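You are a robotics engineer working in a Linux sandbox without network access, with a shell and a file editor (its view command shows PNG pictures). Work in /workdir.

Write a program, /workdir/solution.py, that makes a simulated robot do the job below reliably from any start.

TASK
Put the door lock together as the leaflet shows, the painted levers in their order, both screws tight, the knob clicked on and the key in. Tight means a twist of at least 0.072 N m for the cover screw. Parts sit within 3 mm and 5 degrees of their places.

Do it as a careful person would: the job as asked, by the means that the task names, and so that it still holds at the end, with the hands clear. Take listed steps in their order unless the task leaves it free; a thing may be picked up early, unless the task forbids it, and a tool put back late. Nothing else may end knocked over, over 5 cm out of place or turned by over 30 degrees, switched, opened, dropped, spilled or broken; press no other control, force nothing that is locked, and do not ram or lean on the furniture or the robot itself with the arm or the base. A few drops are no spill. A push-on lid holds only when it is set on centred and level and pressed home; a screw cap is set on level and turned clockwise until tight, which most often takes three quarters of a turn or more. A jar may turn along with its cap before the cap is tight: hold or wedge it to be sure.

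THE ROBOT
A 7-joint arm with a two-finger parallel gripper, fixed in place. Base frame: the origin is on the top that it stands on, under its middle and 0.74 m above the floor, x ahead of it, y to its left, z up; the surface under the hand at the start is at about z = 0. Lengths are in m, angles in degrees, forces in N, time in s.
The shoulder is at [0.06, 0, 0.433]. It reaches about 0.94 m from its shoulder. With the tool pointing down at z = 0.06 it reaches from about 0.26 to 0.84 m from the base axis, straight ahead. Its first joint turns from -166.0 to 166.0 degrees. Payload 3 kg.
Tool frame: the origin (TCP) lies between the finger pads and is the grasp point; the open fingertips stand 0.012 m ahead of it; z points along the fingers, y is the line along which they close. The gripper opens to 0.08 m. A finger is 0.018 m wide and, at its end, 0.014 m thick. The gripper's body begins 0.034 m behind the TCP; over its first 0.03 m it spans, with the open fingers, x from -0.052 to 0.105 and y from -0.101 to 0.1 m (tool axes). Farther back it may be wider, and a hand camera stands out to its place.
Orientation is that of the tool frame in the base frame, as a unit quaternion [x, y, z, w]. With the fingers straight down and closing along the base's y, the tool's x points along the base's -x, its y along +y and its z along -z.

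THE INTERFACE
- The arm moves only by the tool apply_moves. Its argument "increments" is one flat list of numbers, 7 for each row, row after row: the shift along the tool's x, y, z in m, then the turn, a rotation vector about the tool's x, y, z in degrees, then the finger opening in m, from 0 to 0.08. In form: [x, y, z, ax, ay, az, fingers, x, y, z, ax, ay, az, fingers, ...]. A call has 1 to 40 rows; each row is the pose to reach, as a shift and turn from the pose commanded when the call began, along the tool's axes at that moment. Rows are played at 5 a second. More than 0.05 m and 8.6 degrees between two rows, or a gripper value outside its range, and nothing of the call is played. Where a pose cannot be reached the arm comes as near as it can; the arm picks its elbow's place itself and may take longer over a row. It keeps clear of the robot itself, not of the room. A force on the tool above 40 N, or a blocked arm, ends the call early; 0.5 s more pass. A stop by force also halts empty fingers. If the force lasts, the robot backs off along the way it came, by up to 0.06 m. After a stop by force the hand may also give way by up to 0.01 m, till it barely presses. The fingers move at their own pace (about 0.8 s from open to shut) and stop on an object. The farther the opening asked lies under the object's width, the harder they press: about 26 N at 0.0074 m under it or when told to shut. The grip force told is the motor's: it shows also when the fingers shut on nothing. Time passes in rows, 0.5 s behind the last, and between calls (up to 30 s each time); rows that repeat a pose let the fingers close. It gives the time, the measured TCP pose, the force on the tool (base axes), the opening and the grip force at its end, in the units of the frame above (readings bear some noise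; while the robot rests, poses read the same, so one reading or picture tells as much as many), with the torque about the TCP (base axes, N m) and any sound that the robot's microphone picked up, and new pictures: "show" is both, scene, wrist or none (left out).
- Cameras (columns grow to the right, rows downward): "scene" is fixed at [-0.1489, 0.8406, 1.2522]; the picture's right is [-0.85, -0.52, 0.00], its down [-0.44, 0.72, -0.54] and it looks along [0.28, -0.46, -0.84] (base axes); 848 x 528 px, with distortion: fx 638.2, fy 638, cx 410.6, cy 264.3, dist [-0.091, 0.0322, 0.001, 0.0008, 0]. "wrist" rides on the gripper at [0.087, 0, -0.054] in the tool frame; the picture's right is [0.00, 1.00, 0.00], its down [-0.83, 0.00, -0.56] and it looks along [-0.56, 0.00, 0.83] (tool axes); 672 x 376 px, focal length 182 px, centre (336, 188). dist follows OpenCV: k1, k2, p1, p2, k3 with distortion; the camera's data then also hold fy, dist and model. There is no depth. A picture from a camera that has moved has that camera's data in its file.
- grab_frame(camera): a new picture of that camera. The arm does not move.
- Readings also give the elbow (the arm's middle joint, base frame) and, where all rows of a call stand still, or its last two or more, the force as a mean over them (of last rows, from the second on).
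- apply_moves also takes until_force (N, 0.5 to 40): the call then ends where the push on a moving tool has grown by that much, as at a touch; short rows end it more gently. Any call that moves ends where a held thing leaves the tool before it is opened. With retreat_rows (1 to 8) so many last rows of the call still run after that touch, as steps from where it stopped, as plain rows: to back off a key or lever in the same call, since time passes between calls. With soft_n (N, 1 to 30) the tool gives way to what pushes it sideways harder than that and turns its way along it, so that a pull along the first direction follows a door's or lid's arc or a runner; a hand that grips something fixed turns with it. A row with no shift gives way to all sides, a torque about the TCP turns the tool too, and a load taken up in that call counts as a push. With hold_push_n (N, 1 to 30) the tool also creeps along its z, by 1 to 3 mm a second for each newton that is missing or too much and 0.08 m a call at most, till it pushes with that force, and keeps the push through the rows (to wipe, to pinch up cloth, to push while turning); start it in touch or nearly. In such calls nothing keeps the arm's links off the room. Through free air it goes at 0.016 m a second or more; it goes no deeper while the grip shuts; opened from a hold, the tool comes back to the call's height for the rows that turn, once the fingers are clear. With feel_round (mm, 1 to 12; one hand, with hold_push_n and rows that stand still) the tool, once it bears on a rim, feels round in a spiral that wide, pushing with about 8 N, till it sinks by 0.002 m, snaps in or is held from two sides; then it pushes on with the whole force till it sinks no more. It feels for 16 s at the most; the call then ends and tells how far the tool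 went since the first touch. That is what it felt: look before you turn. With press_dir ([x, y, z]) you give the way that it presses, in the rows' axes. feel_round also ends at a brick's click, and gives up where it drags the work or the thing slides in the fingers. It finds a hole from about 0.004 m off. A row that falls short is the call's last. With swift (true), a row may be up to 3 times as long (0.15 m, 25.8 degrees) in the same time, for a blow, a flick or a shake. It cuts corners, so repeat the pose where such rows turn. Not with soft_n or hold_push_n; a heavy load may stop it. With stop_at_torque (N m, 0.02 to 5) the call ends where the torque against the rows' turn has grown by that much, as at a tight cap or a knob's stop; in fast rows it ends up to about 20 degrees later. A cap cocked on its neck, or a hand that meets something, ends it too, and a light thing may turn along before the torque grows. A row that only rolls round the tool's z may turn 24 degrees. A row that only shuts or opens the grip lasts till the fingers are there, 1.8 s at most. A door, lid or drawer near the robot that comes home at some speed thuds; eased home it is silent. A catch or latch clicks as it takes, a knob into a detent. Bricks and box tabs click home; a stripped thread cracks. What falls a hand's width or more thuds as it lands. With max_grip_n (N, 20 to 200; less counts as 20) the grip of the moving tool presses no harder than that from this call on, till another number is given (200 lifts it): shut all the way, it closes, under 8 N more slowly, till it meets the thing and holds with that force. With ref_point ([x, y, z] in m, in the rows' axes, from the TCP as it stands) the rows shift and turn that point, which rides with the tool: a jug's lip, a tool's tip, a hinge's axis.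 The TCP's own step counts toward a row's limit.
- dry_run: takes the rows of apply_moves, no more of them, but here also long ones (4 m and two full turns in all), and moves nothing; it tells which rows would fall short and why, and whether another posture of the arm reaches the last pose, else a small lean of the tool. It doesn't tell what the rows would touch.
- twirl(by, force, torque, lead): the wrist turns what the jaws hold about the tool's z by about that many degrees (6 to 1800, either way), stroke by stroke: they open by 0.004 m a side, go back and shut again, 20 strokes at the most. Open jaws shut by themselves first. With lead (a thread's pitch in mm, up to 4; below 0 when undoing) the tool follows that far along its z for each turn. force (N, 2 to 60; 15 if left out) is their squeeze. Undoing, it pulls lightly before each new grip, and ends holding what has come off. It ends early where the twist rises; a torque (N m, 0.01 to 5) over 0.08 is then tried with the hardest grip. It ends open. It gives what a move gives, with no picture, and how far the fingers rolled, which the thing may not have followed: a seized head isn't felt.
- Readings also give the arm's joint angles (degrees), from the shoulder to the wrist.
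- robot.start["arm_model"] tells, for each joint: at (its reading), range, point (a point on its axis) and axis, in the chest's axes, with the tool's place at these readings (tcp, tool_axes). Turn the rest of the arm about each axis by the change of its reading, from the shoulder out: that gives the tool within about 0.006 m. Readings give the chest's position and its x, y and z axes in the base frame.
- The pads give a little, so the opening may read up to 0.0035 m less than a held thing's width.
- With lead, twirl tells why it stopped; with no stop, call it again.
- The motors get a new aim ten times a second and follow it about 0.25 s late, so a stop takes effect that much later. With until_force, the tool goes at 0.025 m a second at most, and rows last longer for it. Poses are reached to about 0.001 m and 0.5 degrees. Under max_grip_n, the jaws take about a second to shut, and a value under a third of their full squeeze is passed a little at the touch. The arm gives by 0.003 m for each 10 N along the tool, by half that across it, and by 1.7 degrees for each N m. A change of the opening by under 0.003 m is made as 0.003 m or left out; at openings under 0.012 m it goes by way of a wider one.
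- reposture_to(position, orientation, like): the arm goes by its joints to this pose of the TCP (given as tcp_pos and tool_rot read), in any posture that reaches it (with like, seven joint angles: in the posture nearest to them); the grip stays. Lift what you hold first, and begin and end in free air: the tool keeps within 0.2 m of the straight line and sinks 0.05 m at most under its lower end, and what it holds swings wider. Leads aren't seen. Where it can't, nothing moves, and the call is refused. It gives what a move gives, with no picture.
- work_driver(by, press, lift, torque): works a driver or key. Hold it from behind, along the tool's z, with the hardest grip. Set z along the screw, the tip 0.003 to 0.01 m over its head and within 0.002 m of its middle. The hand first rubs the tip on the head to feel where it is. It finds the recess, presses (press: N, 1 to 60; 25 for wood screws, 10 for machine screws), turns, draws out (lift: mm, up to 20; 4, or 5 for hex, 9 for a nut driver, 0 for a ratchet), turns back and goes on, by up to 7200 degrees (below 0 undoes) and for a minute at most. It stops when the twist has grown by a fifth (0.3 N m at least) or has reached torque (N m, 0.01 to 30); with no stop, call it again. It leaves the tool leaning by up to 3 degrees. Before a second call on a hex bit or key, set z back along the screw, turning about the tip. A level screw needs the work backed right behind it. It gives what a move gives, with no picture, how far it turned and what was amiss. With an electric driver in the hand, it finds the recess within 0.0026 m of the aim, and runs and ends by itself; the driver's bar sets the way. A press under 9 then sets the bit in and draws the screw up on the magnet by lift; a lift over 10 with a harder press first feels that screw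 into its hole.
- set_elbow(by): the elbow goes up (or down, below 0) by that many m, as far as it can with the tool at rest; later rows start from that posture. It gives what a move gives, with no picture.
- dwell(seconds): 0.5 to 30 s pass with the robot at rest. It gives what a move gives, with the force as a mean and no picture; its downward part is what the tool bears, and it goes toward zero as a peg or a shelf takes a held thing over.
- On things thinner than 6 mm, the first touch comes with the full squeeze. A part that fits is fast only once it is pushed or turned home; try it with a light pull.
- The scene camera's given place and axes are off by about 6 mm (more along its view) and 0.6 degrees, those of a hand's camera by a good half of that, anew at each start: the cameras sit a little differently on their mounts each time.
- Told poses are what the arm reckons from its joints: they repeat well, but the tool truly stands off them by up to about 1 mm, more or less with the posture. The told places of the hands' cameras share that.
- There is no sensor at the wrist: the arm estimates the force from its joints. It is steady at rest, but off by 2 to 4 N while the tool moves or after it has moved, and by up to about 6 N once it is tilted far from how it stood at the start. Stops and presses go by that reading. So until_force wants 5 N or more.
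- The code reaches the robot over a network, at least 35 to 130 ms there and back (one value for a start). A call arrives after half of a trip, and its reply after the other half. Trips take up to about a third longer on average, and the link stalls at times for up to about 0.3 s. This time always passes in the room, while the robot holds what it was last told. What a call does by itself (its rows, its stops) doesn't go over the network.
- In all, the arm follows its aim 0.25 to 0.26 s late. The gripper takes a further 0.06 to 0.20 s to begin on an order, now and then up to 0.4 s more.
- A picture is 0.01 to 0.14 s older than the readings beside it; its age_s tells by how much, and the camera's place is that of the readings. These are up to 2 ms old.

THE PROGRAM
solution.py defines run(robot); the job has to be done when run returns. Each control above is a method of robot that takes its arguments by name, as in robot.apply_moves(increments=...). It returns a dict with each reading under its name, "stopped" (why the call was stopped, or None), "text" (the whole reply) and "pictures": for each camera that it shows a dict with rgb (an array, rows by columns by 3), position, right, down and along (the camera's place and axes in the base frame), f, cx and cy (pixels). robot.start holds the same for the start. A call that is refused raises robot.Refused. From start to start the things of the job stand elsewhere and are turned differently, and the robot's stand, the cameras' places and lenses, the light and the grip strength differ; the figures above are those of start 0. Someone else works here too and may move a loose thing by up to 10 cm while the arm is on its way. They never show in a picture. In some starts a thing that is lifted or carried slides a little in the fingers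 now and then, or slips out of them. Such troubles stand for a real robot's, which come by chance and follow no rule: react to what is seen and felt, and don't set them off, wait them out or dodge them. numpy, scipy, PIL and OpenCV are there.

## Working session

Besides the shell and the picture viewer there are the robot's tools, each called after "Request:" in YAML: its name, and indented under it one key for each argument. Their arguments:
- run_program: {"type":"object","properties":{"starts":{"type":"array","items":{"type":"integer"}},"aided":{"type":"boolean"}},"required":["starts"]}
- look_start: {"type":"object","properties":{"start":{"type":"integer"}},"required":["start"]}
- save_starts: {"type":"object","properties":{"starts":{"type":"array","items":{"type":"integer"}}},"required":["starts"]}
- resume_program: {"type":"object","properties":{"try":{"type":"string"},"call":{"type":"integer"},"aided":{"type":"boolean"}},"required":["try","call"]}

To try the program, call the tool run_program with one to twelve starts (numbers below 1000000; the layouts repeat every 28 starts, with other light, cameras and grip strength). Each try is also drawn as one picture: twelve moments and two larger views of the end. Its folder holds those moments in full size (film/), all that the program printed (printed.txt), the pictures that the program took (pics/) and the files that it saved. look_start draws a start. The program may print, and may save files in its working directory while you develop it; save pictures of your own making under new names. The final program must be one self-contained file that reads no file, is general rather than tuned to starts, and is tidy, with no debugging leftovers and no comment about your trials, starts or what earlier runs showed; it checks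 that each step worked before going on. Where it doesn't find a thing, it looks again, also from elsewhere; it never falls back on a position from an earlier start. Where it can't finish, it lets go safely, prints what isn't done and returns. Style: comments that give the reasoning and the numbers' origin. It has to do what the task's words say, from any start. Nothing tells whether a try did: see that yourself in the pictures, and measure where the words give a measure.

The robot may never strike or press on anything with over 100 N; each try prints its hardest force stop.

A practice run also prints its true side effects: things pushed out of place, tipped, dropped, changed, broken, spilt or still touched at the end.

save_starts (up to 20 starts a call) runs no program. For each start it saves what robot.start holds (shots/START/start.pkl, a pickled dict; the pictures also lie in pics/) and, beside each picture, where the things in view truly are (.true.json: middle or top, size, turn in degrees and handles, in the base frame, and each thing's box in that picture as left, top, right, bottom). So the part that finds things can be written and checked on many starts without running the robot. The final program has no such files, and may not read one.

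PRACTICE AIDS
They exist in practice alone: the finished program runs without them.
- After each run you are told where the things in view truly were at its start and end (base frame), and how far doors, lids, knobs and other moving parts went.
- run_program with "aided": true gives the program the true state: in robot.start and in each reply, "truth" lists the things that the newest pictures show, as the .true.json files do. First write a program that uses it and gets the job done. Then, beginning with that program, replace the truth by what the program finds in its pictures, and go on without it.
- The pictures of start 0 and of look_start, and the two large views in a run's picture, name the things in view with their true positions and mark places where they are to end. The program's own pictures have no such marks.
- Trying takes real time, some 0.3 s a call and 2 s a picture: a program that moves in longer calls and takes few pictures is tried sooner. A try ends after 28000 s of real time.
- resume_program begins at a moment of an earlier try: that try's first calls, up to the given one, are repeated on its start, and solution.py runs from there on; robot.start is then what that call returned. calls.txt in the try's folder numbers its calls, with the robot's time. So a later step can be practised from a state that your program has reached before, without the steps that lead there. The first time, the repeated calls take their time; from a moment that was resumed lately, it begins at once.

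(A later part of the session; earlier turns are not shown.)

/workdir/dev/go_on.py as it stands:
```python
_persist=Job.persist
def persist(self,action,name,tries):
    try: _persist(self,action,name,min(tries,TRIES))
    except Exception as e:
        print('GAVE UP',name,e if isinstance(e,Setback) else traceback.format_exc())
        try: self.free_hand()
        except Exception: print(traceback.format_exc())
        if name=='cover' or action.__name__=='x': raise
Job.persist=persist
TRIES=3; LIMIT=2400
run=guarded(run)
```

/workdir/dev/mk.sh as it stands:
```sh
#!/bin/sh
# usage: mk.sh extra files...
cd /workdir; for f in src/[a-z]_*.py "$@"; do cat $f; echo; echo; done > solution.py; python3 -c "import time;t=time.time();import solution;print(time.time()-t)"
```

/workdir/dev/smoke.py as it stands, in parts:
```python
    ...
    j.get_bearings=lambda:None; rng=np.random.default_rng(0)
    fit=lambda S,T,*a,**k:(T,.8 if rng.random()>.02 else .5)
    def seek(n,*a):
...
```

```bash
cd /workdir; cat src/g_search.py
```

```text
# ----------------------------------------------------------------------------
# Searching pictures for a thing whose pose is not known
# ----------------------------------------------------------------------------

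COLOURS = ('grey', 'brass', 'red', 'blue', 'yellow', 'green', 'orange', 'wood', 'striped')

# Drawings, lettering and coils look like small parts, so all edges within these outlines are left out.
PATTERNED = {'leaflet': grid(np.linspace(-216, 216, 20), np.linspace(-6, 311, 15), [0]) * MM,
           'cover': grid([-56, -21], [-53, -42], [2.5]) * MM, 'spring': 1.08 * THINGS['spring'].corners}


def hues(rgb):
    """log(red / green) and log(green / blue): the same in light and shade."""
    logs = np.log(cv2.GaussianBlur(rgb.astype(np.float32), (0, 0), 0.7) + 10)
    return logs[..., :2] - logs[..., 1:]


def stripes(rgb):
    """How strongly light and dark alternate all over a patch of 5 x 5 pixels, as on a spring's coils."""
    light, patch = np.log(rgb.sum(-1, dtype=np.float32) + 60), np.ones((5, 5))
    ripple = cv2.morphologyEx(light, cv2.MORPH_CLOSE, patch) - cv2.morphologyEx(light, cv2.MORPH_OPEN, patch)
    return cv2.morphologyEx(ripple, cv2.MORPH_OPEN, patch)


def bench_hue(views):
    """The hue of the wooden bench. Colours are told against it, which takes out the camera's cast."""
    found = np.concatenate([hues(view.rgb)[view.clear][::20] for view in views])
    return np.median(found[np.abs(found.sum(1) - 0.6) < 0.3], 0)


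class Evidence:
    """A picture's colour classes, and its sharp edges as far as no known thing accounts for them."""

    def __init__(self, view, wood):
        self.view = view
        a, b = np.moveaxis(hues(view.rgb) - wood, -1, 0)
        glare = (view.smooth[..., 0] > 240) & (view.smooth[..., 1] > 228)
        grey = (a + b < -0.22) & (a > -0.6) & (b > -0.62)
        classes = (grey, (b > 0.21) & (np.abs(a) < 0.35) | glare, (a > 0.33) & (b < 0.08), (a < -0.42) & (b < -0.58),
                   (b > 0.35) & (a < 0.1) & (a > -0.35), (a < -0.55) & (b > -0.3), (a > 0.1) & (b > 0.13), ~grey,
                   stripes(view.rgb) > 0.12)
        self.colours = sum(found.ravel().astype(np.uint16) << bit for bit, found in enumerate(classes))

        # An edge's direction is kept as a complex number of twice its angle,
        # so that clutter, which runs every way, adds up to nothing.
        image = cv2.GaussianBlur(view.rgb.astype(np.float32), (0, 0), 0.6)
        slopes = cv2.Sobel(image, -1, 1, 0, scale=1 / 8) + 1j * cv2.Sobel(image, -1, 0, 1, scale=1 / 8)
        doubled = (slopes * slopes).sum(-1) + 1e-6
        strength, across = np.sqrt(np.abs(doubled)), np.sqrt(doubled / np.abs(doubled))
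        pixels, step = np.stack(np.indices(strength.shape)[::-1], -1), np.stack([across.real, across.imag], -1)
        ridge = (strength >= sample(strength, pixels + step)) & (strength > sample(strength, pixels - step))
        plain = ridge * view.clear * np.clip((strength / (length(image) + 60) - 0.018) / 0.03, 0, 1)
        self.pixels = np.flatnonzero(plain)
        self.edges = (plain * across * across).ravel()[self.pixels].astype(np.complex64)
        self.owners, self.unrest = {}, None

    def forget(self, name):
        if self.owners.pop(name, np.False_).any():
            self.unrest = None

    def explain(self, name, T, others):
        """Put the edges along a thing's own down to that thing."""
        thing, drawn = THINGS[name], np.zeros(self.view.clear.shape, np.uint8)
        if self.view.shows(self.view.project(carry(T, thing.points[::7]))).any():
            shown = self.view.edge_points(thing, T, others)
            ends = thing.points[shown, None] + thing.steps[shown, None] * np.array([[-0.5], [0.5]])
            cv2.polylines(drawn, self.view.project(carry(T, ends)).round().astype(np.int32), False, 1, 3)
        if name in PATTERNED:
            rim = carry(T, PATTERNED[name])
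            rim = rim[carry(inv(self.view.T), rim)[:, 2] > 0.02]
            if len(rim):
                cv2.fillConvexPoly(drawn, cv2.convexHull(self.view.project(rim).astype(np.int32)), 1)
        if drawn.any():
            self.owners[name], self.unrest = drawn.ravel()[self.pixels] > 0, None

    def busy(self, least):
        """The pixels next to open edges of that strength."""
        if self.unrest is None:
            self.unrest = (100 * np.abs(self.open_edges(2))).astype(np.uint8)
        return self.unrest >= 100 * least

    def open_edges(self, blur):
        free = ~np.any([np.zeros(len(self.pixels), bool), *self.owners.values()], 0)
        image = np.zeros(self.view.clear.shape + (2,), np.float32)
        image.view(np.complex64).ravel()[self.pixels[free]] = self.edges[free] * (2.5 * blur)
        return cv2.GaussianBlur(image, (0, 0), blur).view(np.complex64).ravel()

    def index(self, x, y, z):
        """Pixel numbers for camera coordinates, and whether the picture shows them."""
        (rows, columns), scale = self.view.clear.shape, self.view.f / np.maximum(z, 1e-3)
        u = np.clip(x * scale + columns / 2, 0, columns - 1).astype(np.int32)
        pixels = np.clip(y * scale + rows / 2, 0, rows - 1).astype(np.int32) * columns + u
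        return pixels, self.view.clear.ravel()[pixels]

    def has(self, colour, pixels):
        return (self.colours[pixels] >> COLOURS.index(colour)) & 1


class Search:
    """Poses are drawn at random through pixels of the thing's colour; the best are then varied and sifted."""

    def __init__(self, bench, name):
        self.thing, self.evidence, self.rng = THINGS[name], bench.evidence, bench.rng
        self.others, self.blocks = bench.others(name), bench.blocks(name) + STAND
        # Key and spindle stand in holes of the pin block, which its outline leaves out.
        self.solids = bench.blocks(name, 'pin block') + STAND

    def view_weights(self, points):
        """How much each picture counts for a point: the five nearest that show it."""
        weights = np.zeros((len(self.evidence), len(points)), np.float32)
        for weight, picture in zip(weights, self.evidence):
            view = picture.view
            shown = np.flatnonzero(view.shows(view.project(points)))
            weight[shown] = ~shadowed(view.eye, points[shown], self.blocks) / length(points[shown] - view.eye)
        weights[weights < np.sort(weights, 0)[-5:][0]] = 0
        return weights / (weights.sum(0) + 1)

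    def sight_lines(self, area):
        """Rays through pixels of the right colour next to open edges."""
        lines = []
        height = min((self.thing.rests[0] @ self.thing.tops[2].mean(0))[2], 0.02 if self.thing.loose else 1)
        for picture in self.evidence:
            view = picture.view
            pixels = np.flatnonzero(picture.busy(0.12))
            pixels = self.rng.permutation(pixels[picture.has(self.thing.colour, pixels) > 0])[:len(pixels) // 3 + 300]
            v, u = np.divmod(pixels, view.clear.shape[1])
            rays = np.c_[(np.c_[u, v] - view.centre) / view.f, np.ones(len(u))] @ view.T[:3, :3].T
            rays = rays[unit(rays)[:, 2] < -0.25]
            rays /= -rays[:, 2:]
            ends = view.eye + rays * (view.eye[2] - height)
            inside = gap(ends[:, None], 0, [area]) < 0
            rays, ends = rays[inside], ends[inside]
            lines.append(np.c_[np.tile(view.eye, (len(rays), 1)), rays, ends])
        # Busy spots are thinned out, so that they do not crowd out a small part.
        lines = np.concatenate(lines)
        _, cell, crowd = np.unique(np.floor(lines[:, 6:8] / 0.01) @ [1, 1000], return_inverse=True, return_counts=True)
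        return lines[self.rng.random(len(lines)) < 25 / crowd[cell], :6]

    def guesses(self, lines, count):
        """Poses that put a point of the thing on a sight line: flat on the bench, or raised and free to tilt."""
        thing, rng = self.thing, self.rng
        lines, rest = lines[rng.integers(len(lines), size=count)], rng.integers(len(thing.rests), size=count)
        free = thing.loose & (rng.random(count) < 0.6)
        R = rot(2, rng.uniform(0, 360, count)) @ thing.rests[rest]
        anchors = np.einsum('nij,nj->ni', R, thing.swatches(thing.rests, 48)[rest, rng.integers(48, size=count)])
        height = anchors[:, 2] - thing.foot(pose(R=thing.rests))[rest] + free * rng.triangular(0, 12, 62, count) * MM
        points = lines[:, :3] + lines[:, 3:] * (lines[:, 2] - height)[:, None]
        return pose(points - anchors, R), points, free

    def scores(self, poses, weights, samples, swatches, blur):
        """Agreement in edges (up to about 1) plus agreement in colour (up to 0.5)."""
        thing, total = self.thing, np.zeros(len(poses))
        points, steps, left, right, sharp = (a[:samples].T.astype(np.float32) for a in thing.samples)
        tops = thing.swatches(poses, swatches).transpose(0, 2, 1).astype(np.float32)
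        for weight, picture in zip(weights, self.evidence):
            seen = np.flatnonzero(weight)
            edges = picture.open_edges(blur) if len(seen) else None
            for some in (seen[start:start + 1000] for start in range(0, len(seen), 1000)):
                local = (inv(picture.view.T) @ poses[some]).astype(np.float32)
                R, shift = local[:, :3, :3].transpose(1, 0, 2), local[:, :3, 3:].transpose(1, 0, 2)
                eyes = -(R * shift).sum(0)
                a, b = eyes @ left > (points * left).sum(0), eyes @ right > (points * right).sum(0)
                (x, y, z), (dx, dy, dz) = R @ points + shift, R @ steps
                pixels, shown = picture.index(x, y, z)
                due = (a != b) | a & (sharp > 0)
                du, dv, edge = dx * z - x * dz, dy * z - y * dz, edges[pixels]
                agree = (edge.real * (dv * dv - du * du) - 2 * edge.imag * du * dv) / (du * du + dv * dv + 1e-9)
                shown &= due
                score = (np.clip(agree, -0.3, 1) * shown).sum(1) / (0.6 * shown.sum(1) + 0.4 * due.sum(1) + 2)
                pixels, shown = picture.index(*((local[:, :3, :3] @ tops[some]).transpose(1, 0, 2) + shift))
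                score += 0.5 * (picture.has(thing.colour, pixels) * shown).sum(1) / (0.6 * shown.sum(1) + 0.4 * swatches)
                total[some] += weight[some] * score
        return total

    def oddness(self, poses):
        """A deduction for poses that sink into something, float, or are not the right way up."""
        thing = self.thing
        if not thing.loose:
            return np.zeros(len(poses))
        sunk = gap(carry(poses, thing.inner[:12])[..., None, :], 0, self.solids, 0.0) < -1.5 * MM
        floating = gap(carry(poses, thing.samples[0][:120]), 0, self.blocks, 15 * MM)
        floating = np.minimum(floating, thing.foot(poses))
        return (0.5 * sunk.mean(1) + 0.02 * np.maximum(floating / MM - 2.5, 0)
                + 0.05 * np.minimum(tilt_of(poses) / 60, 1) * (thing.spins != 0))

    def varied(self, poses, free, size):
        """The poses, each moved by about so many mm; now and then turned half round, as parts look alike that way."""
        thing, count = self.thing, len(poses)
        half = (thing.high - thing.low) / 2 / MM
        motion = self.rng.normal(size=(count, 6)) * size * self.rng.uniform(0.2, 1, (count, 1))
        motion[:, 3:] = np.degrees(motion[:, 3:] / np.sqrt(half @ half - half * half + 25))
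        motion *= self.rng.random((count, 6)) < 0.7
        spin = np.degrees(motion[:, 2] * MM / thing.radius) * ~free + 180 * (self.rng.random(count) < 0.06)
        motion[~free, 2:] = 0
        flipped = thing.loose & (self.rng.random(count) < 0.1)
        motion[flipped, 3:] = 180 * np.eye(3)[self.rng.integers(3, size=flipped.sum())]
        poses = pose(spot(poses, thing.middle) + motion[:, :3] * MM,
                     rot(2, spin) @ poses[:, :3, :3] @ turn(motion[:, 3:])) @ pose(-thing.middle)
        foot = thing.foot(poses)
        poses[:, 2, 3] -= np.where(free, np.minimum(foot, 0), foot)
        return poses

    def distinct(self, poses, scores, count):
        """The best poses, leaving out those that nearly repeat a better one."""
        order = np.argsort(-scores)[:count * 8]
        marks = carry(poses[order], self.thing.samples[0][:6])
        kept, open_ = [], np.ones(len(order), bool)
        while open_.any() and len(kept) < count:
            kept.append(open_.argmax())
            open_ &= length(marks - marks[kept[-1]]).mean(1) > 2 * MM + 0.08 * self.thing.radius
        return order[kept]

    def votes(self, points, weights):
        """For each point, how well the pictures agree on the thing's colour and an open edge there."""
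        votes = np.full(len(points), 1e-3)
        for weight, picture in zip(weights, self.evidence):
            if weight.any():
                pixels = picture.index(*carry(inv(picture.view.T), points).T)[0]
                votes += weight * picture.has(self.thing.colour, pixels) * picture.busy(0.08)[pixels]
        return votes ** 3

    def sites(self, area, count):
        """Small areas round the spots where most is left unexplained."""
        lines, found = self.sight_lines(area), []
        if len(lines):
            points = self.guesses(lines, 20000)[1]
            votes = self.votes(points, self.view_weights(points))
            points = self.rng.choice(points, 1000, p=votes / votes.sum())
            apart = length(points[:, None] - points)
            crowd = (apart < 15 * MM).sum(1)
            while crowd.any() and len(found) < count:
                found.append(around(points[crowd.argmax()], 50))
                crowd = crowd * (apart[crowd.argmax()] > 50 * MM)
        return found

    def run(self, area):
        """Likely poses within an area, the best first."""
        lines, count = self.sight_lines(area), 30000 if area.half[0] > 0.15 else 10000
        if not len(lines):
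            return []
        poses, points, free = self.guesses(lines, count)
        weights = self.view_weights(points)
        votes = self.votes(points, weights)
        kept = self.rng.choice(count, count // 2, p=votes / votes.sum())
        poses = pose(points[kept], rot(2, self.rng.uniform(0, 360, len(kept)))) @ pose(-points[kept]) @ poses[kept]
        weights, free = weights[:, kept], free[kept]
        size = 2 + 0.15 * self.thing.radius / MM
        blur = float(np.clip(size / 5, 1.2, 3.5))
        scores = self.scores(poses, weights, 48, 16, blur)
        kept = np.argsort(-scores)[:1200]
        poses, weights, free = poses[kept], weights[:, kept], free[kept]
        scores = scores[kept] - 0.4 * self.oddness(poses)
        for step, keep in enumerate((250, 180, 120, 80, 55, 40, 28, 20, 14, 10, 8, 8)):
            kept, brood = self.distinct(poses, scores, keep), 8 + 2 * step
            poses, weights, free = poses[kept], weights[:, kept], free[kept]
            if step in (3, 7):
                weights = self.view_weights(carry(poses, self.thing.swatches(poses, 6)).reshape(-1, 3))
                weights = weights.reshape(len(weights), -1, 6).sum(-1)
                weights[weights < np.sort(weights, 0)[-5:][0]] = 0
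                weights /= np.maximum(weights.sum(0), 3)
            family = np.repeat(np.arange(len(poses)), brood)
            young = self.varied(poses[family], free[family], max(size * 0.76 ** step, 0.8))
            young[::brood] = poses
            scores = self.scores(young, weights[:, family], 70 + 20 * step, 24 + 2 * step, max(blur * 0.88 ** step, 1))
            best = scores.reshape(-1, brood).argmax(1) + np.arange(len(poses)) * brood
            poses, scores = young[best], scores[best] - self.oddness(young[best]) * min(0.4 + 0.15 * step, 1)
        return [poses[i] for i in self.distinct(poses, scores, 4)]

    def judge(self, T):
        """Fit a pose finely; gives its merit (about 1 if it is right, under 0.7 if not) and the pose."""
        thing = self.thing
        weights = self.view_weights(carry(T, thing.swatches(T, 8))).sum(1)
        weights[weights < np.sort(weights)[-5:][0]] = 0
        views = [picture.view for picture, weight in zip(self.evidence, weights) if weight]
        spread = [3, 3, 3, 6, 6, 6] if thing.loose else [5, 5, 0.5, 0.1, 0.1, 3]
        T, found = fit(thing, T, views, spread, others=self.others, reach=3)
        score = self.scores(T[None], weights[:, None] / max(weights.sum(), 1e-6), 300, 48, 1)[0]
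        return (0.6 if len(views) > 1 else 0.3) * (score + found) - self.oddness(T[None])[0], T
```

```bash
cd /workdir; sed -i 's/^_p=print; exec(open(.\/workdir\/dev\/exp_lib.py.).read()); print=_p; trace=lambda \*a:None; Arm.look=_look/&; import ld; ld.trace=trace/' dev/sv.py; sed -i 's/^    fit=lambda S,T/    ld.fit=lambda S,T/' dev/smoke.py; head -3 dev/sv.py; cd dev; timeout -s INT 280 python3 smoke.py 3 2>&1 | tail -20 & cd /workdir/dev; timeout -s INT 280 python3 smoke.py 18 2>&1 | tail -20; wait
```

```text
from ld import *
_p=print; exec(open('/workdir/dev/exp_lib.py').read()); print=_p; trace=lambda *a:None; Arm.look=_look; import ld; ld.trace=trace
class FakeArm(Arm):
yellow lever: the hand cannot get at the yellow lever.
yellow lever: the hand cannot get at the yellow lever.
yellow lever: the hand cannot get at the yellow lever.
yellow lever: the hand cannot get at the yellow lever.
yellow lever: the hand cannot get at the yellow lever.
no way on with the yellow lever
18 calls 333 pics 91 sim 491 cpu 15
second screw: the hand cannot get at the second screw.
second screw: the hand cannot get at the second screw.
second screw: the hand cannot get at the second screw.
second screw: the hand cannot get at the second screw.
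second screw: the hand cannot get at the second screw.
no way on with the second screw
3 calls 577 pics 162 sim 810 cpu 18
```

```bash
cd /workdir; sed -i 's/LIMIT=2400/LIMIT=1500/' dev/go_on.py; dev/mk.sh dev/exp_lib.py dev/go_on.py
```

```text
1.321171522140503
```

Request:
run_program:
  starts: [1,10,12,17]
  aided: true

```text
start 1: the program ran to its end; ended at 1029 s after 676 calls; force stops 1, the hardest at 40 N; side effects: snib is still touched; picture: runs/018_start1/film.png
truly, at the start (base frame, m): deadbolt middle [0.454, 0.477, 0.019], turned 79.0 degrees; red-painted lock lever middle [0.369, 0.541, 0.017], turned -87.0 degrees; blue-painted lock lever middle [0.214, 0.542, 0.016], turned -90.0 degrees; yellow-painted lock lever middle [0.421, 0.542, 0.016], turned -90.0 degrees; green-painted lock lever middle [0.319, 0.542, 0.016], turned -90.0 degrees; orange-painted lock lever middle [0.266, 0.542, 0.016], turned -90.0 degrees; latch bolt middle [0.365, 0.479, 0.025], turned -111.0 degrees; lock cover middle [0.239, -0.049, 0.007], turned -98.0 degrees; bolt keep middle [0.338, -0.295, 0.012], turned 54.0 degrees; follower middle [0.134, 0.337, 0.011], turned -165.0 degrees; latch spring middle [0.122, 0.521, 0.007], turned -133.0 degrees; snib middle [0.45, 0.152, 0.01], turned -162.0 degrees; square spindle middle [0.401, -0.074, 0.033], turned -102.0 degrees; door key middle [0.396, -0.119, 0.042], turned -102.0 degrees; knob rose middle [0.304, 0.649, 0.005], turned 30.0 degrees; cover screw middle [0.443, 0.057, 0.008], turned -95.0 degrees
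truly, at the end (base frame, m): deadbolt middle [0.301, 0.153, 0.035], turned -90.0 degrees; red-painted lock lever middle [0.301, 0.19, 0.03], turned -89.0 degrees; blue-painted lock lever middle [0.3, 0.19, 0.033], turned -89.0 degrees; yellow-painted lock lever middle [0.299, 0.19, 0.035], turned -89.0 degrees; green-painted lock lever middle [0.301, 0.19, 0.038], turned -89.0 degrees; orange-painted lock lever middle [0.299, 0.19, 0.04], turned -90.0 degrees; latch bolt middle [0.05, 0.65, 0.009], turned -45.0 degrees; lock cover middle [0.239, -0.049, 0.007], turned -98.0 degrees; bolt keep middle [0.338, -0.295, 0.012], turned 54.0 degrees; follower middle [0.336, 0.171, 0.036], turned -89.0 degrees; latch spring middle [0.122, 0.521, 0.007], turned -133.0 degrees; snib middle [0.38, 0.15, 0.06], turned -90.0 degrees; knob rose middle [0.304, 0.649, 0.005], turned 30.0 degrees; cover screw middle [0.443, 0.057, 0.008], turned -95.0 degrees; oval door knob middle [0.071, 0.389, 0.024], turned 90.0 degrees; pin block middle [0.404, -0.063, 0.012], turned -102.0 degrees

start 10: the program ran to its end; ended at 1025 s after 670 calls; force stops 1, the hardest at 40 N; side effects: lock screw is still touched; picture: runs/018_start10/film.png
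truly, at the start (base frame, m): deadbolt middle [0.351, 0.442, 0.03], turned -45.0 degrees; red-painted lock lever middle [0.371, 0.542, 0.016], turned -90.0 degrees; blue-painted lock lever middle [0.214, 0.542, 0.016], turned -90.0 degrees; yellow-painted lock lever middle [0.422, 0.542, 0.016], turned -90.0 degrees; green-painted lock lever middle [0.319, 0.543, 0.016], turned -91.0 degrees; orange-painted lock lever middle [0.266, 0.542, 0.016], turned -90.0 degrees; latch bolt middle [0.428, 0.6, 0.018], turned 22.0 degrees; lock cover middle [0.253, -0.056, 0.007], turned -103.0 degrees; bolt keep middle [0.288, -0.277, 0.012], turned 83.0 degrees; follower middle [0.458, 0.09, 0.011], turned 150.0 degrees; latch spring middle [0.312, 0.321, 0.007], turned 149.0 degrees; snib middle [0.106, 0.244, 0.01], turned 178.0 degrees; square spindle middle [0.385, -0.103, 0.033], turned -84.0 degrees; door key middle [0.393, -0.148, 0.042], turned -84.0 degrees; knob rose middle [0.39, 0.315, 0.005], turned -173.0 degrees; oval door knob middle [0.245, 0.644, 0.024], turned -58.0 degrees
truly, at the end (base frame, m): lock cover middle [0.315, 0.185, 0.052], turned -90.0 degrees; bolt keep middle [0.288, -0.277, 0.012], turned 83.0 degrees; follower middle [0.336, 0.171, 0.036], turned -89.0 degrees; snib middle [0.38, 0.153, 0.035], turned -90.0 degrees; knob rose middle [0.39, 0.315, 0.005], turned -173.0 degrees; cover screw middle [0.421, 0.27, 0.008], turned -45.0 degrees; cover screw middle [0.33, 0.254, 0.056], turned 89.0 degrees; oval door knob middle [0.245, 0.644, 0.024], turned -58.0 degrees; ribbed board middle [0.32, 0.47, 0.008], turned -90.0 degrees; leaflet middle [0.609, 0.261, 0.133], turned -93.0 degrees; pin block middle [0.384, -0.092, 0.012],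 turned -84.0 degrees; cross screwdriver middle [0.519, -0.088, 0.101], turned -107.0 degrees; tool block middle [0.507, -0.127, 0.035], turned -107.0 degrees

start 12: the program ran to its end; ended at 1010 s after 657 calls; force stops 0; side effects: none; picture: runs/018_start12/film.png
truly, at the start (base frame, m): deadbolt middle [0.134, 0.451, 0.013], turned -10.0 degrees; red-painted lock lever middle [0.371, 0.542, 0.016], turned -90.0 degrees; blue-painted lock lever middle [0.214, 0.542, 0.016], turned -90.0 degrees; yellow-painted lock lever middle [0.422, 0.542, 0.016], turned -91.0 degrees; green-painted lock lever middle [0.319, 0.542, 0.016], turned -90.0 degrees; orange-painted lock lever middle [0.266, 0.542, 0.016], turned -90.0 degrees; latch bolt middle [0.39, 0.486, 0.021], turned 68.0 degrees; lock cover middle [0.268, -0.104, 0.007], turned -92.0 degrees; bolt keep middle [0.204, -0.286, 0.012], turned -81.0 degrees; follower middle [0.061, 0.246, 0.011], turned -134.0 degrees; latch spring middle [0.27, 0.456, 0.013], turned -113.0 degrees; snib middle [0.446, 0.177, 0.01], turned 39.0 degrees; square spindle middle [0.383, -0.069, 0.033], turned -87.0 degrees; door key middle [0.389, -0.114, 0.042], turned -87.0 degrees; knob rose middle [0.528, 0.538, 0.005], turned -132.0 degrees; cover screw middle [0.336, 0.015, 0.008], turned 147.0 degrees
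truly, at the end (base frame, m): deadbolt middle [0.301, 0.153, 0.035], turned -90.0 degrees; blue-painted lock lever middle [0.299, 0.19, 0.033], turned -90.0 degrees; orange-painted lock lever middle [0.299, 0.19, 0.04], turned -90.0 degrees; latch bolt middle [0.355, 0.138, 0.034], turned -90.0 degrees; lock cover middle [0.287, -0.156, 0.007], turned -92.0 degrees; bolt keep middle [0.204, -0.286, 0.012], turned -81.0 degrees; follower middle [0.336, 0.171, 0.036], turned -91.0 degrees; latch spring middle [0.356, 0.207, 0.032], turned 90.0 degrees; snib middle [0.38, 0.153, 0.035], turned -90.0 degrees; square spindle middle [0.383, -0.069, 0.033], turned -87.0 degrees; door key middle [0.389, -0.114, 0.042], turned -87.0 degrees; knob rose middle [0.528, 0.538, 0.005], turned -132.0 degrees; cover screw middle [0.474, 0.126, 0.008], turned -35.0 degrees; cover screw middle [0.336, 0.015, 0.008], turned 147.0 degrees; oval door knob middle [0.475, 0.337, 0.024], turned -46.0 degrees; pin block middle [0.383, -0.058, 0.012], turned -87.0 degrees

start 17: the program ran to its end; ended at 1027 s after 668 calls; force stops 0; side effects: latch bolt is still touched; picture: runs/018_start17/film.png
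truly, at the start (base frame, m): deadbolt middle [0.186, 0.561, 0.022], turned -122.0 degrees; red-painted lock lever middle [0.371, 0.542, 0.016], turned -90.0 degrees; blue-painted lock lever middle [0.216, 0.543, 0.016], turned -91.0 degrees; yellow-painted lock lever middle [0.422, 0.542, 0.016], turned -90.0 degrees; green-painted lock lever middle [0.319, 0.542, 0.016], turned -91.0 degrees; orange-painted lock lever middle [0.266, 0.542, 0.016], turned -90.0 degrees; latch bolt middle [0.303, 0.586, 0.021], turned 104.0 degrees; lock cover middle [0.254, -0.105, 0.007], turned -96.0 degrees; bolt keep middle [0.21, -0.251, 0.012], turned -65.0 degrees; follower middle [0.476, 0.568, 0.011], turned 172.0 degrees; latch spring middle [0.232, 0.309, 0.007], turned 37.0 degrees; snib middle [0.455, 0.264, 0.01], turned -146.0 degrees; square spindle middle [0.372, -0.083, 0.033], turned -93.0 degrees; door key middle [0.373, -0.128, 0.042], turned -93.0 degrees; knob rose middle [0.127, 0.305, 0.005], turned 145.0 degrees; cover screw middle [0.365, -0.21, 0.008], turned -36.0 degrees
truly, at the end (base frame, m): deadbolt middle [0.301, 0.153, 0.035], turned -90.0 degrees; red-painted lock lever middle [0.3, 0.19, 0.03], turned -90.0 degrees; blue-painted lock lever middle [0.299, 0.19, 0.033], turned -90.0 degrees; yellow-painted lock lever middle [0.299, 0.19, 0.035], turned -90.0 degrees; green-painted lock lever middle [0.3, 0.19, 0.038], turned -90.0 degrees; orange-painted lock lever middle [0.299, 0.19, 0.04], turned -90.0 degrees; latch bolt middle [0.356, 0.139, 0.057], turned -90.0 degrees; lock cover middle [0.254, -0.105, 0.007], turned -96.0 degrees; bolt keep middle [0.21, -0.251, 0.012], turned -65.0 degrees; follower middle [0.336, 0.171, 0.036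], turned -90.0 degrees; latch spring middle [0.359, 0.206, 0.032], turned 90.0 degrees; snib middle [0.38, 0.153, 0.035], turned -89.0 degrees; square spindle middle [0.372, -0.083, 0.033], turned -93.0 degrees; knob rose middle [0.127, 0.305, 0.005], turned 145.0 degrees; cover screw middle [0.269, -0.011, 0.008], turned -139.0 degrees; oval door knob middle [0.447, 0.409, 0.03], turned 58.0 degrees
```

```bash
cd /workdir; cat runs/018_start10/dbg.txt | cut -c1-190
```

```text
118 survey [315.7 185.5 -0.3 0 0.1 -90] {'case': 0.99, 'leafle': 0.94, 'driver': 0.83, 'rack': 0.98, 'pin bl': 1.25, 'cover': 1.21, 'keep': 1.26, 'red le': 0.96, 'blue l': 0.97, 'green ': 1.
131 inspect follower 3 1.09 vs [0.8 0.7 0.9 0 0]
131 plan follower 6.66 20.0 34.0 [] True [-0.8 -3.2 22.4 -13.7 -10.5 -104.3]
141 standoff follower 0.83 vs [0.3 0.3 0.8 0.1 0]
143 down follower [0.5 0.1 0.8 -0.3 -0.1 0.5] 0 False
145 shut follower 19.5 20.0 31.2
145 held follower 0.72 vs [0.2 0.6 0.8 0.2 0]
148 watch follower 0.66 0.66 [0 -0.1 0 0 0 0] vs [0.9 0.8 0.6 0.2 0.5]
153 watch follower 0.71 0.71 [-0.1 0 0 0 0 -0.1] vs [0.3 1 0.7 0.2 0.1]
153 sight 0.65 [-0.2 0.2 0.4 0 0 -0.1]
155 watch follower 0.71 0.71 [-0.1 0 0 0 0 0] vs [0.5 0.1 0.7 0.8 0.2]
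155 sight 0.62 [0.2 0.3 0.6 0 0 0]
157 peck follower (0, 0) 0.0 3.6 True vs [-0.9 0.3 0.1 0.9 0.2]
160 felt follower -0.25 False vs [-1 0.2 0.3 -1.9 -0.9]
161 watch follower 0.68 0.68 [-0.4 0 0 0 0.1 -0.1] vs [-1.1 0.5 0.1 -1.7 -1]
167 check follower 0.75 0.3 [0.5 0.1 0.2 0.1 0 1] vs [1.4 -0.1 0.8 -1 0.1]
167 FITTED follower t=475 cpu=51 sim=300 mem=242
175 inspect deadbolt 3 1.05 vs [0.7 1 0.4 0.2 -0.7]
175 plan deadbolt 1.78 35.3 49.3 [] True [44.5 0 18 0 0 90]
182 standoff deadbolt 0.85 vs [0.4 0.6 0.5 0.5 -0.7]
184 down deadbolt [0.4 0.1 0.3 0 0.2 0.3] 0 False
186 shut deadbolt 35.7 35.3 31.1
186 held deadbolt 0.74 vs [-0.2 -0.1 1.4 0.8 0.3]
189 watch deadbolt 0.76 0.76 [0 0 0 -0.1 0 -0.1] vs [-0.3 -0.4 0.8 0.9 0.1]
196 watch deadbolt 0.78 0.78 [0.3 0 0 0 -0.2 0] vs [0.1 0.6 1 0.9 -0.6]
196 sight 0.74 [0 -0.4 0.7 0 0 -0.2]
198 watch deadbolt 0.77 0.77 [0 0 0 0 -0.2 0] vs [-0.2 0 1.3 0.8 -0.9]
198 sight 0.73 [0.3 -0.3 0.6 0 0 -0.2]
200 peck deadbolt (0, 0) 0.0 1.09 True vs [-0.4 0.4 0.7 0 0.2]
201 watch deadbolt 0.78 0.78 [-0.1 0 0 -0.1 -0.1 0.1] vs [0.1 0.6 0.5 0.9 0.4]
207 check deadbolt 0.82 0.36 [-0.6 0.2 0.4 0 0.2 -0.3] vs [0.6 0.7 0.3 0.5 0.2]
207 FITTED deadbolt t=560 cpu=53 sim=357 mem=242
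215 inspect red lever 3 1.1 vs [0.6 0.4 0.8 0.5 0]
221 inspect latch bolt 3 1.01 vs [0.8 0.5 0.1 -0.1 0.2]
221 plan latch bolt 8.29 8.0 22.0 [] False [-30 2 18.2 -7.7 0 -179.8]
226 standoff latch bolt 0.78 vs [0.9 0.7 0.1 -0.2 0.2]
228 down latch bolt [-0.5 -0.2 -0.2 -0.1 -0.1 -0.1] 0 False
230 shut latch bolt 7.5 8.0 31.1
230 held latch bolt 0.65 vs [0.8 0.7 0.1 0 0.1]
233 watch latch bolt 0.72 0.72 [0 -0.1 0 0 0 0] vs [0.9 0.3 0.3 -0.1 -0.8]
239 watch latch bolt 0.66 0.66 [0 0 0 0 0.2 0.1] vs [1.2 0.4 1 0.1 0.2]
251 inspect red lever 3 1.12 vs [0.8 0.2 0.8 -0.5 0]
251 plan red lever 2.32 25.4 39.4 [] True [38 -0.7 10 0 0 0]
258 standoff red lever 0.81 vs [0.9 0.4 0.7 -0.4 0]
260 down red lever [0 -0.3 -0.2 -0.2 0 -0.1] 0 False
262 shut red lever 24.3 25.4 31.1
262 held red lever 0.84 vs [0.2 0.3 0.7 0.4 0]
265 watch red lever 0.78 0.78 [0 0 0 0 0 -0.1] vs [0.5 0.5 0.3 0.5 0]
271 watch red lever 0.76 0.76 [0.1 0 0 0 0 0.1] vs [1 0.8 0.2 -0.1 0.2]
271 sight 0.77 [0.3 0 0.1 0 0 0]
273 watch red lever 0.76 0.76 [0 0 0 0 0 0] vs [0.4 0.8 0.5 -0.1 0.2]
273 sight 0.76 [0.4 -0.1 0.3 0 0 0]
275 peck red lever (0, 0) 1.0 2.28 True vs [-0.6 0.7 0.7 0.4 0.3]
276 watch red lever 0.71 0.71 [0 0 0 0 0 0] vs [0.2 0.9 0.8 0.3 0.3]
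282 check red lever 0.84 0.12 [0.1 0 0.1 0 0.2 0.3] vs [0.1 0.9 0.7 0.4 0.2]
282 FITTED red lever t=711 cpu=59 sim=467 mem=242
293 inspect blue lever 3 1.06 vs [1 0.2 0.8 0.1 0]
293 plan blue lever 0.25 27.3 41.3 [] True [38 -1.7 10 0 0 0]
301 standoff blue lever 0.76 vs [0.9 0.4 0.7 0 0]
303 down blue lever [-0.5 -1.1 -0.2 0 0 -0.1] 0 False
305 shut blue lever 26.1 27.3 30.6
305 held blue lever 0.79 vs [0.4 0.3 0.7 0 0.1]
308 watch blue lever 0.75 0.75 [0 0 0 0 0 0] vs [0.6 0 0.8 0 0.1]
314 watch blue lever 0.79 0.79 [0.1 0 0 0 0 0] vs [0.6 0 0.4 0 0.2]
314 sight 0.74 [0.2 -0.2 0.1 0 0 0]
316 watch blue lever 0.79 0.79 [0 0 0 0 -0.1 -0.1] vs [0.3 0.8 0.7 0.1 -0.7]
316 sight 0.75 [0.5 -0.1 0.3 0 0 0]
318 peck blue lever (0, 0) 1.5 1.84 True vs [-0.5 0.1 0.9 0 0.2]
319 watch blue lever 0.77 0.77 [-0.1 -0.1 0 0 0 0] vs [-0.1 0.1 0.6 0.1 0.2]
325 check blue lever 0.86 0.06 [0 0 0 0 0.1 0.1] vs [1.1 0 0.1 0.1 0.1]
325 FITTED blue lever t=793 cpu=61 sim=525 mem=242
335 inspect yellow lever 3 1.05 vs [-0.1 0.3 0.6 0.1 0]
335 plan yellow lever 0.5 29.2 43.2 [] True [38 -2.6 10 0 0 0]
342 standoff yellow lever 0.74 vs [-0.1 0.3 0.5 0.2 0]
344 down yellow lever [0.2 0 -0.3 0 -0.3 -0.3] 0 False
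346 shut yellow lever 27.9 29.2 30.9
346 held yellow lever 0.76 vs [0.4 -0.1 0.6 0.3 0.2]
349 watch yellow lever 0.79 0.79 [0 -0.1 0 0 -0.1 0] vs [0.7 -0.2 -0.1 0.2 0.3]
356 watch yellow lever 0.7 0.7 [0 0 0 0 0 -0.1] vs [0.5 0.2 -0.2 0.1 -0.8]
356 sight 0.74 [0.2 -0.3 0.1 0 0 0]
358 watch yellow lever 0.72 0.72 [0 0 0 0 0 0] vs [0.3 0 -0.1 0.2 -0.8]
358 sight 0.76 [0.5 0 0.3 0 0 0]
360 peck yellow lever (0, 0) 1.0 2.09 True vs [-0.4 0 0.2 -0.2 0.6]
361 watch yellow lever 0.71 0.71 [0 0.1 0 0 -0.1 0] vs [0.4 0.3 0.1 -0.3 0.5]
367 check yellow lever 0.79 0.24 [-0.4 0.1 -0.2 0 -0.2 -0.3] vs [0 0.4 0.6 -0.3 0.2]
367 FITTED yellow lever t=871 cpu=63 sim=582 mem=242
378 inspect green lever 3 1.08 vs [0.2 0.1 0.8 -0.2 0]
378 plan green lever 3.74 26.3 40.3 [] True [38 -1.1 10 0 0 0]
385 standoff green lever 0.78 vs [0.1 0 0.8 -0.3 0]
387 down green lever [0.5 -0.8 -0.1 0 -0.2 -0.1] 0 False
389 shut green lever 25.2 26.3 30.8
389 held green lever 0.82 vs [0.1 0 0.8 -0.3 0.1]
392 watch green lever 0.77 0.77 [0 0 0 0 0 0] vs [0 0.8 1 -0.3 0.3]
398 watch green lever 0.78 0.78 [0.1 0 0 0 0 0] vs [0.5 0.5 0.9 0.2 0.1]
398 sight 0.73 [0.2 0 0.2 0 0 0]
400 watch green lever 0.81 0.81 [-0.1 0 0 0 -0.1 0] vs [0.3 0.1 0.5 -0.3 0.1]
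400 sight 0.75 [0.5 0 0.3 0 0 0]
402 peck green lever (0, 0) 1.5 1.84 True vs [0.2 0.9 1.1 0.1 0.1]
403 watch green lever 0.81 0.81 [0 0 0 0 0 0] vs [0.8 0.9 0.8 0.2 0.1]
409 check green lever 0.83 0.16 [0.1 -0.1 -0.3 0 0 0.1] vs [0.6 -0.2 0 0.1 0]
409 FITTED green lever t=969 cpu=66 sim=644 mem=242
419 inspect orange lever 3 1.08 vs [0.3 0.5 0.7 -0.1 1.6]
419 plan orange lever -0.83 28.2 42.2 [] True [38 -2.1 10 0 0 0]
425 standoff orange lever 0.76 vs [0.4 0.4 0.7 -0.1 1.6]
427 down orange lever [0 -0.7 -0.1 0.3 -0.2 0.1] 0 False
429 shut orange lever 27.0 28.2 30.7
429 held orange lever 0.75 vs [0 0 0.7 0.1 1.5]
432 watch orange lever 0.73 0.73 [-0.1 0 0 0 0 0] vs [0.5 -0.8 0.6 0.1 1.5]
437 watch orange lever 0.7 0.7 [0.2 0.1 0 0 0 0] vs [0.4 -0.3 0.5 0 -1.8]
437 sight 0.73 [0 0 0.2 0 0 0]
439 watch orange lever 0.71 0.71 [0 0.1 0 0 -0.1 -0.1] vs [0.1 0.8 0.8 0.1 -1.8]
439 sight 0.75 [0.2 -0.1 0.5 0 0 0]
441 peck orange lever (0, 0) 0.5 1.33 True vs [0.1 0 0 0.1 -0.4]
442 watch orange lever 0.7 0.7 [0 -0.1 0 0 0 0.1] vs [0.7 0.1 -0.3 -0.1 -0.5]
448 check orange lever 0.8 0.29 [0 -0.4 0 0 0 -0.2] vs [1 0.2 1 -0.2 0]
448 FITTED orange lever t=1058 cpu=68 sim=698 mem=242
459 inspect snib 3 0.69 vs [0.4 0 -0.4 0.6 0]
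459 plan snib 25.68 28.0 42.0 [] True [0 9.6 23 29.7 29.7 -86.4]
468 standoff snib 0.46 vs [0.7 0.8 -0.4 0.7 0]
470 down snib [0.8 0.6 -0.2 -0.2 0.2 0.1] 0 False
472 shut snib 27.3 28.0 30.8
472 held snib 0.07 vs [1 0.9 -0.4 0.6 0]
475 watch snib 0.76 0.76 [0.1 0.1 0 0 0 -0.2] vs [0.8 0.8 0.3 0.8 0.1]
483 watch snib 0.75 0.75 [0.2 -0.1 0 0 0 0.4] vs [-0.5 1 -0.2 0.8 0.3]
483 sight 0.76 [0.1 -1.1 0.2 0 0 0.2]
485 watch snib 0.72 0.72 [0 0 0 0 0 0.2] vs [-0.6 0.2 0.2 0.6 0.4]
485 sight 0.74 [0.3 -1 0.4 0 0 0.2]
487 peck snib (0, 0) 0.0 0.66 True vs [-0.6 0.5 0.1 0.5 -0.4]
488 watch snib 0.77 0.77 [0 0.1 0 0 0 -0.2] vs [-0.4 0.3 -0.1 0.6 -0.4]
494 check snib 0.75 0.21 [0 0.3 0 -0.1 0 0.7] vs [-0.3 0.3 -0.4 1 0.1]
494 FITTED snib t=1148 cpu=70 sim=769 mem=242
501 inspect spring 3 0.85 vs [1.1 0.4 0.3 1 0]
501 plan spring 13.92 13.2 22.2 [] True [4.4 0 10.4 23.5 0 178.5]
507 standoff spring 0.7 vs [1.1 -0.3 0.3 1 0]
509 down spring [-0.7 0.7 -0.8 0 0.3 0.3] 2 True
511 shut spring 12.9 13.2 30.6
511 held spring 0.45 vs [0.4 -0.6 0.3 -0.2 0]
514 watch spring 0.58 0.58 [-0.1 0 0 0 0 0] vs [0.1 -0.7 0 -0.2 0]
519 watch spring 0.64 0.64 [0 0 0 0 0 0] vs [0.5 -0.4 0.4 0.1 0]
519 sight 0.79 [0.2 -0.3 0.4 0 0 0]
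521 watch spring 0.6 0.6 [-0.1 0 0 0 0 0] vs [0.4 -0.2 0.2 0.7 0]
521 sight 0.75 [0.5 -0.5 0.4 0 0 0]
523 peck spring (0, 0) 0.0 0.68 False vs [-0.2 -0.1 0.3 0.2 0]
524 watch spring 0.44 0.44 [0 0 0 0 0 -0.1] vs [0.6 -0.1 0.1 0.3 0]
530 check spring 0.49 0.25 [0 0 0.1 0 0 0.9] vs [1.4 0 -0.2 0.9 0]
530 FITTED spring t=1222 cpu=72 sim=820 mem=242
537 inspect latch bolt 3 1.16 vs [0.3 -0.1 -0.1 -0.2 0]
537 plan latch bolt 3.88 8.0 22.0 [] True [2.8 2 17 0 0 180]
542 standoff latch bolt 0.8 vs [0.4 0.2 0 -0.1 0]
544 down latch bolt [-0.3 -0.1 0 -0.1 0 0] 0 False
546 shut latch bolt 7.5 8.0 30.9
546 held latch bolt 0.88 vs [0.4 0 -0.1 -0.1 0.2]
549 watch latch bolt 0.83 0.83 [0 0 0 0 0 0.1] vs [0.5 0.8 0.4 -0.2 0.2]
556 watch latch bolt 0.74 0.74 [0 0 0 0 0.1 0] vs [0.4 -0.2 0.7 0 0.1]
556 sight 0.75 [0.6 -0.2 0.5 0 0 0.1]
558 watch latch bolt 0.73 0.73 [0 0 0 0 0 0] vs [0.7 -0.1 0.3 0 0.1]
558 sight 0.72 [0.7 -0.4 0.5 0 0 0.1]
560 peck latch bolt (0, 0) 0.0 0.62 True vs [0.7 -0.6 0.2 0.1 0.1]
561 watch latch bolt 0.76 0.76 [0 0 0 0 0 -0.1] vs [0.9 -0.5 0.3 0.1 0.1]
567 check latch bolt 0.77 0.23 [0.4 0.2 0 0 0.2 0.1] vs [1 -0.5 -0.3 0.2 0.2]
567 FITTED latch bolt t=1289 cpu=74 sim=873 mem=242
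583 inspect cover 3 1.23 vs [-0.1 1.1 -0.4 0.3 0]
583 plan cover 84.01 39.1 53.1 [] True [-37.6 -27.7 18.4 -23.5 23.5 87.8]
590 standoff cover 0.84 vs [0.6 0.7 -0.4 0.3 0]
592 down cover [0.7 -0.5 -0.7 0.2 0 0] 0 False
594 shut cover 39.9 39.1 30.8
594 held cover 0.81 vs [0.7 0.7 -0.4 0.1 0.1]
597 watch cover 0.52 0.52 [0 0 0 0 -0.1 0.3] vs [1.9 -0.2 7.6 -0.1 -14.8]
602 watch cover 0.51 0.51 [-0.6 0 0 0 0 -0.2] vs [2 -0.2 6.1 0.2 -12.8]
602 sight 0.74 [0.3 0.2 -0.1 0 0 -0.1]
604 watch cover 0.68 0.68 [0.2 0 0 -0.2 0 0] vs [0.8 0.8 1.2 -0.2 -1.6]
604 sight 0.85 [0.1 0.3 0 0 0 0]
606 peck cover (0, 0) 0.0 2.18 True vs [-0.6 0.3 0.5 -0.3 0.4]
607 watch cover 0.77 0.77 [-0.2 0.2 0 -0.3 -0.1 -0.2] vs [0.7 0.5 0.1 -0.3 0.2]
613 check cover 0.77 1.14 [-0.3 -0.7 0.2 0.2 -0.1 0.3] vs [0.4 0.8 -0.8 0.3 0.2]
620 inspect cover 3 1.1 vs [-0.2 0.7 -0.5 0.2 0]
620 FITTED cover t=1400 cpu=80 sim=954 mem=243
629 inspect first screw 3 1.0 vs [0.7 0.6 1.7 0 0]
629 plan first screw 15.76 8.6 13.6 [] True [0 0 22.5 0 0 90]
635 standoff first screw 0.69 vs [0.1 0.7 1.7 0 0]
637 down first screw [0.8 -0.2 -0.1 -0.1 0 -0.1] 0 False
639 shut first screw 8.1 8.6 30.9
639 held first screw 0.59 vs [0.5 1.5 1.7 0 0]
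642 watch first screw 0.51 0.51 [0 0 0 0 0 0] vs [0.6 0.8 89.3 0 0]
648 watch first screw 0.47 0.61 [-7.4 0 6.1 0 0.3 0] vs [1.3 -6 -4.6 0 0.5]
648 sight 0.67 [0.1 -0.3 -0.2 0 0 0]
650 watch first screw 0.66 0.66 [0 0 0 0 0 0] vs [0.7 -6.8 -4.3 0 -1]
650 sight 0.63 [0 -0.3 0 0 0 0]
652 peck first screw (0, 0) 0.0 3.08 True vs [0.5 -6.5 -4.7 0 -0.9]
653 watch first screw 0.66 0.66 [0 0 0 0 0 0] vs [1.2 -6.5 -4.8 0 -0.9]
656 watch first screw 0.66 0.66 [0 0 0 0 0 0] vs [1.1 -6.4 -4.5 0 -0.5]
656 sight 0.61 [0.3 -0.7 -0.2 0 0 -0.2]
658 peck first screw (0.8, 0) 0.0 3.34 True vs [-0.1 -6.4 -4.6 0 0.1]
659 watch first screw 0.64 0.64 [0 0 0 0 0 0] vs [0.6 -6.5 -5 0 0.1]
662 watch first screw 0.67 0.67 [0 0 0 0 0 0] vs [0.6 -6.8 -4.8 0 0]
662 sight 0.6 [0.5 -0.7 0 0 0 -0.3]
664 peck first screw (-0.8, 0) 0.0 3.1 True vs [1 -6.7 -4.7 0 0.1]
665 watch first screw 0.65 0.65 [0 0 0 0 0 0] vs [1.3 -6.8 -4.8 0 0]
668 watch first screw 0.63 0.63 [0 0 0 0 0 0] vs [0.5 -6.4 -4.8 0 0]
668 sight 0.6 [0.5 -0.7 0.1 0 0 -0.2]
669 Traceback (most recent call last):
  File "solution.py", line 2172, in run
    try: f(DEV['robot'])
         ~^^^^^^^^^^^^^^
  File "solution.py", line 2108, in run
    job.assemble()
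    ~~~~~~~~~~~~^^
  File "solution.py", line 2096, in assemble
    self.persist(self.advance, name, 5)
    ~~~~~~~~~~~~^^^^^^^^^^^^^^^^^^^^^^^
  File "solution.py", line 2188, in persist
    try: _persist(self,action,name,min(tries,TRIES))
         ~~~~~~~~^^^^^^^^^^^^^^^^^^^^^^^^^^^^^^^^^^^
  File "solution.py", line 2052, in persist
    if action(name):
       ~~~~~~^^^^^^
  File "solution.py", line 2023, in advance
    return self.check_seat(name, hand.insert(setting))
                                 ~~~~~~~~~~~^^^^^^^^^
  File "solution.py", line 1896, in insert
    arm.feel(raised(goal, drop - 1.5))
    ~~~~~~~~^^^^^^^^^^^^^^^^^^^^^^^^^^
  File "solution.py", line 860, in feel
    self.line(goal, step, until_force=force)
    ~~~~~~~~~^^^^^^^^^^^^^^^^^^^^^^^^^^^^^^^
  File "solution.py", line 847, in line
    self.play(poses[start:start + 40], **options)
    ~~~~~~~~~^^^^^^^^^^^^^^^^^^^^^^^^^^^^^^^^^^^^
  File "solution.py", line 838, in play
    self.note(self.robot.apply_moves(increments=rows.ravel().tolist(), **options))
              ~~~~~~~~~~~~~~~~~~~~~~^^^^^^^^^^^^^^^^^^^^^^^^^^^^^^^^^^^^^^^^^^^^^
  File "solution.py", line 2150, in f
    try: r=getattr(s.r,name)(**k)
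           ~~~~~~~~~~~~~~~~~^^^^^
           ~~~~~~~~~~~~^^
    nap()
    ~~~^^
       ~~~~~~~~~~~~~^^^^^^^^^^^^^^^^^^^^
  File "solution.py", line 2168, in late
    def late(*a): raise KeyboardInterrupt('watchdog')
                  ^^^^^^^^^^^^^^^^^^^^^^^^^^^^^^^^^^^
KeyboardInterrupt: watchdog
```

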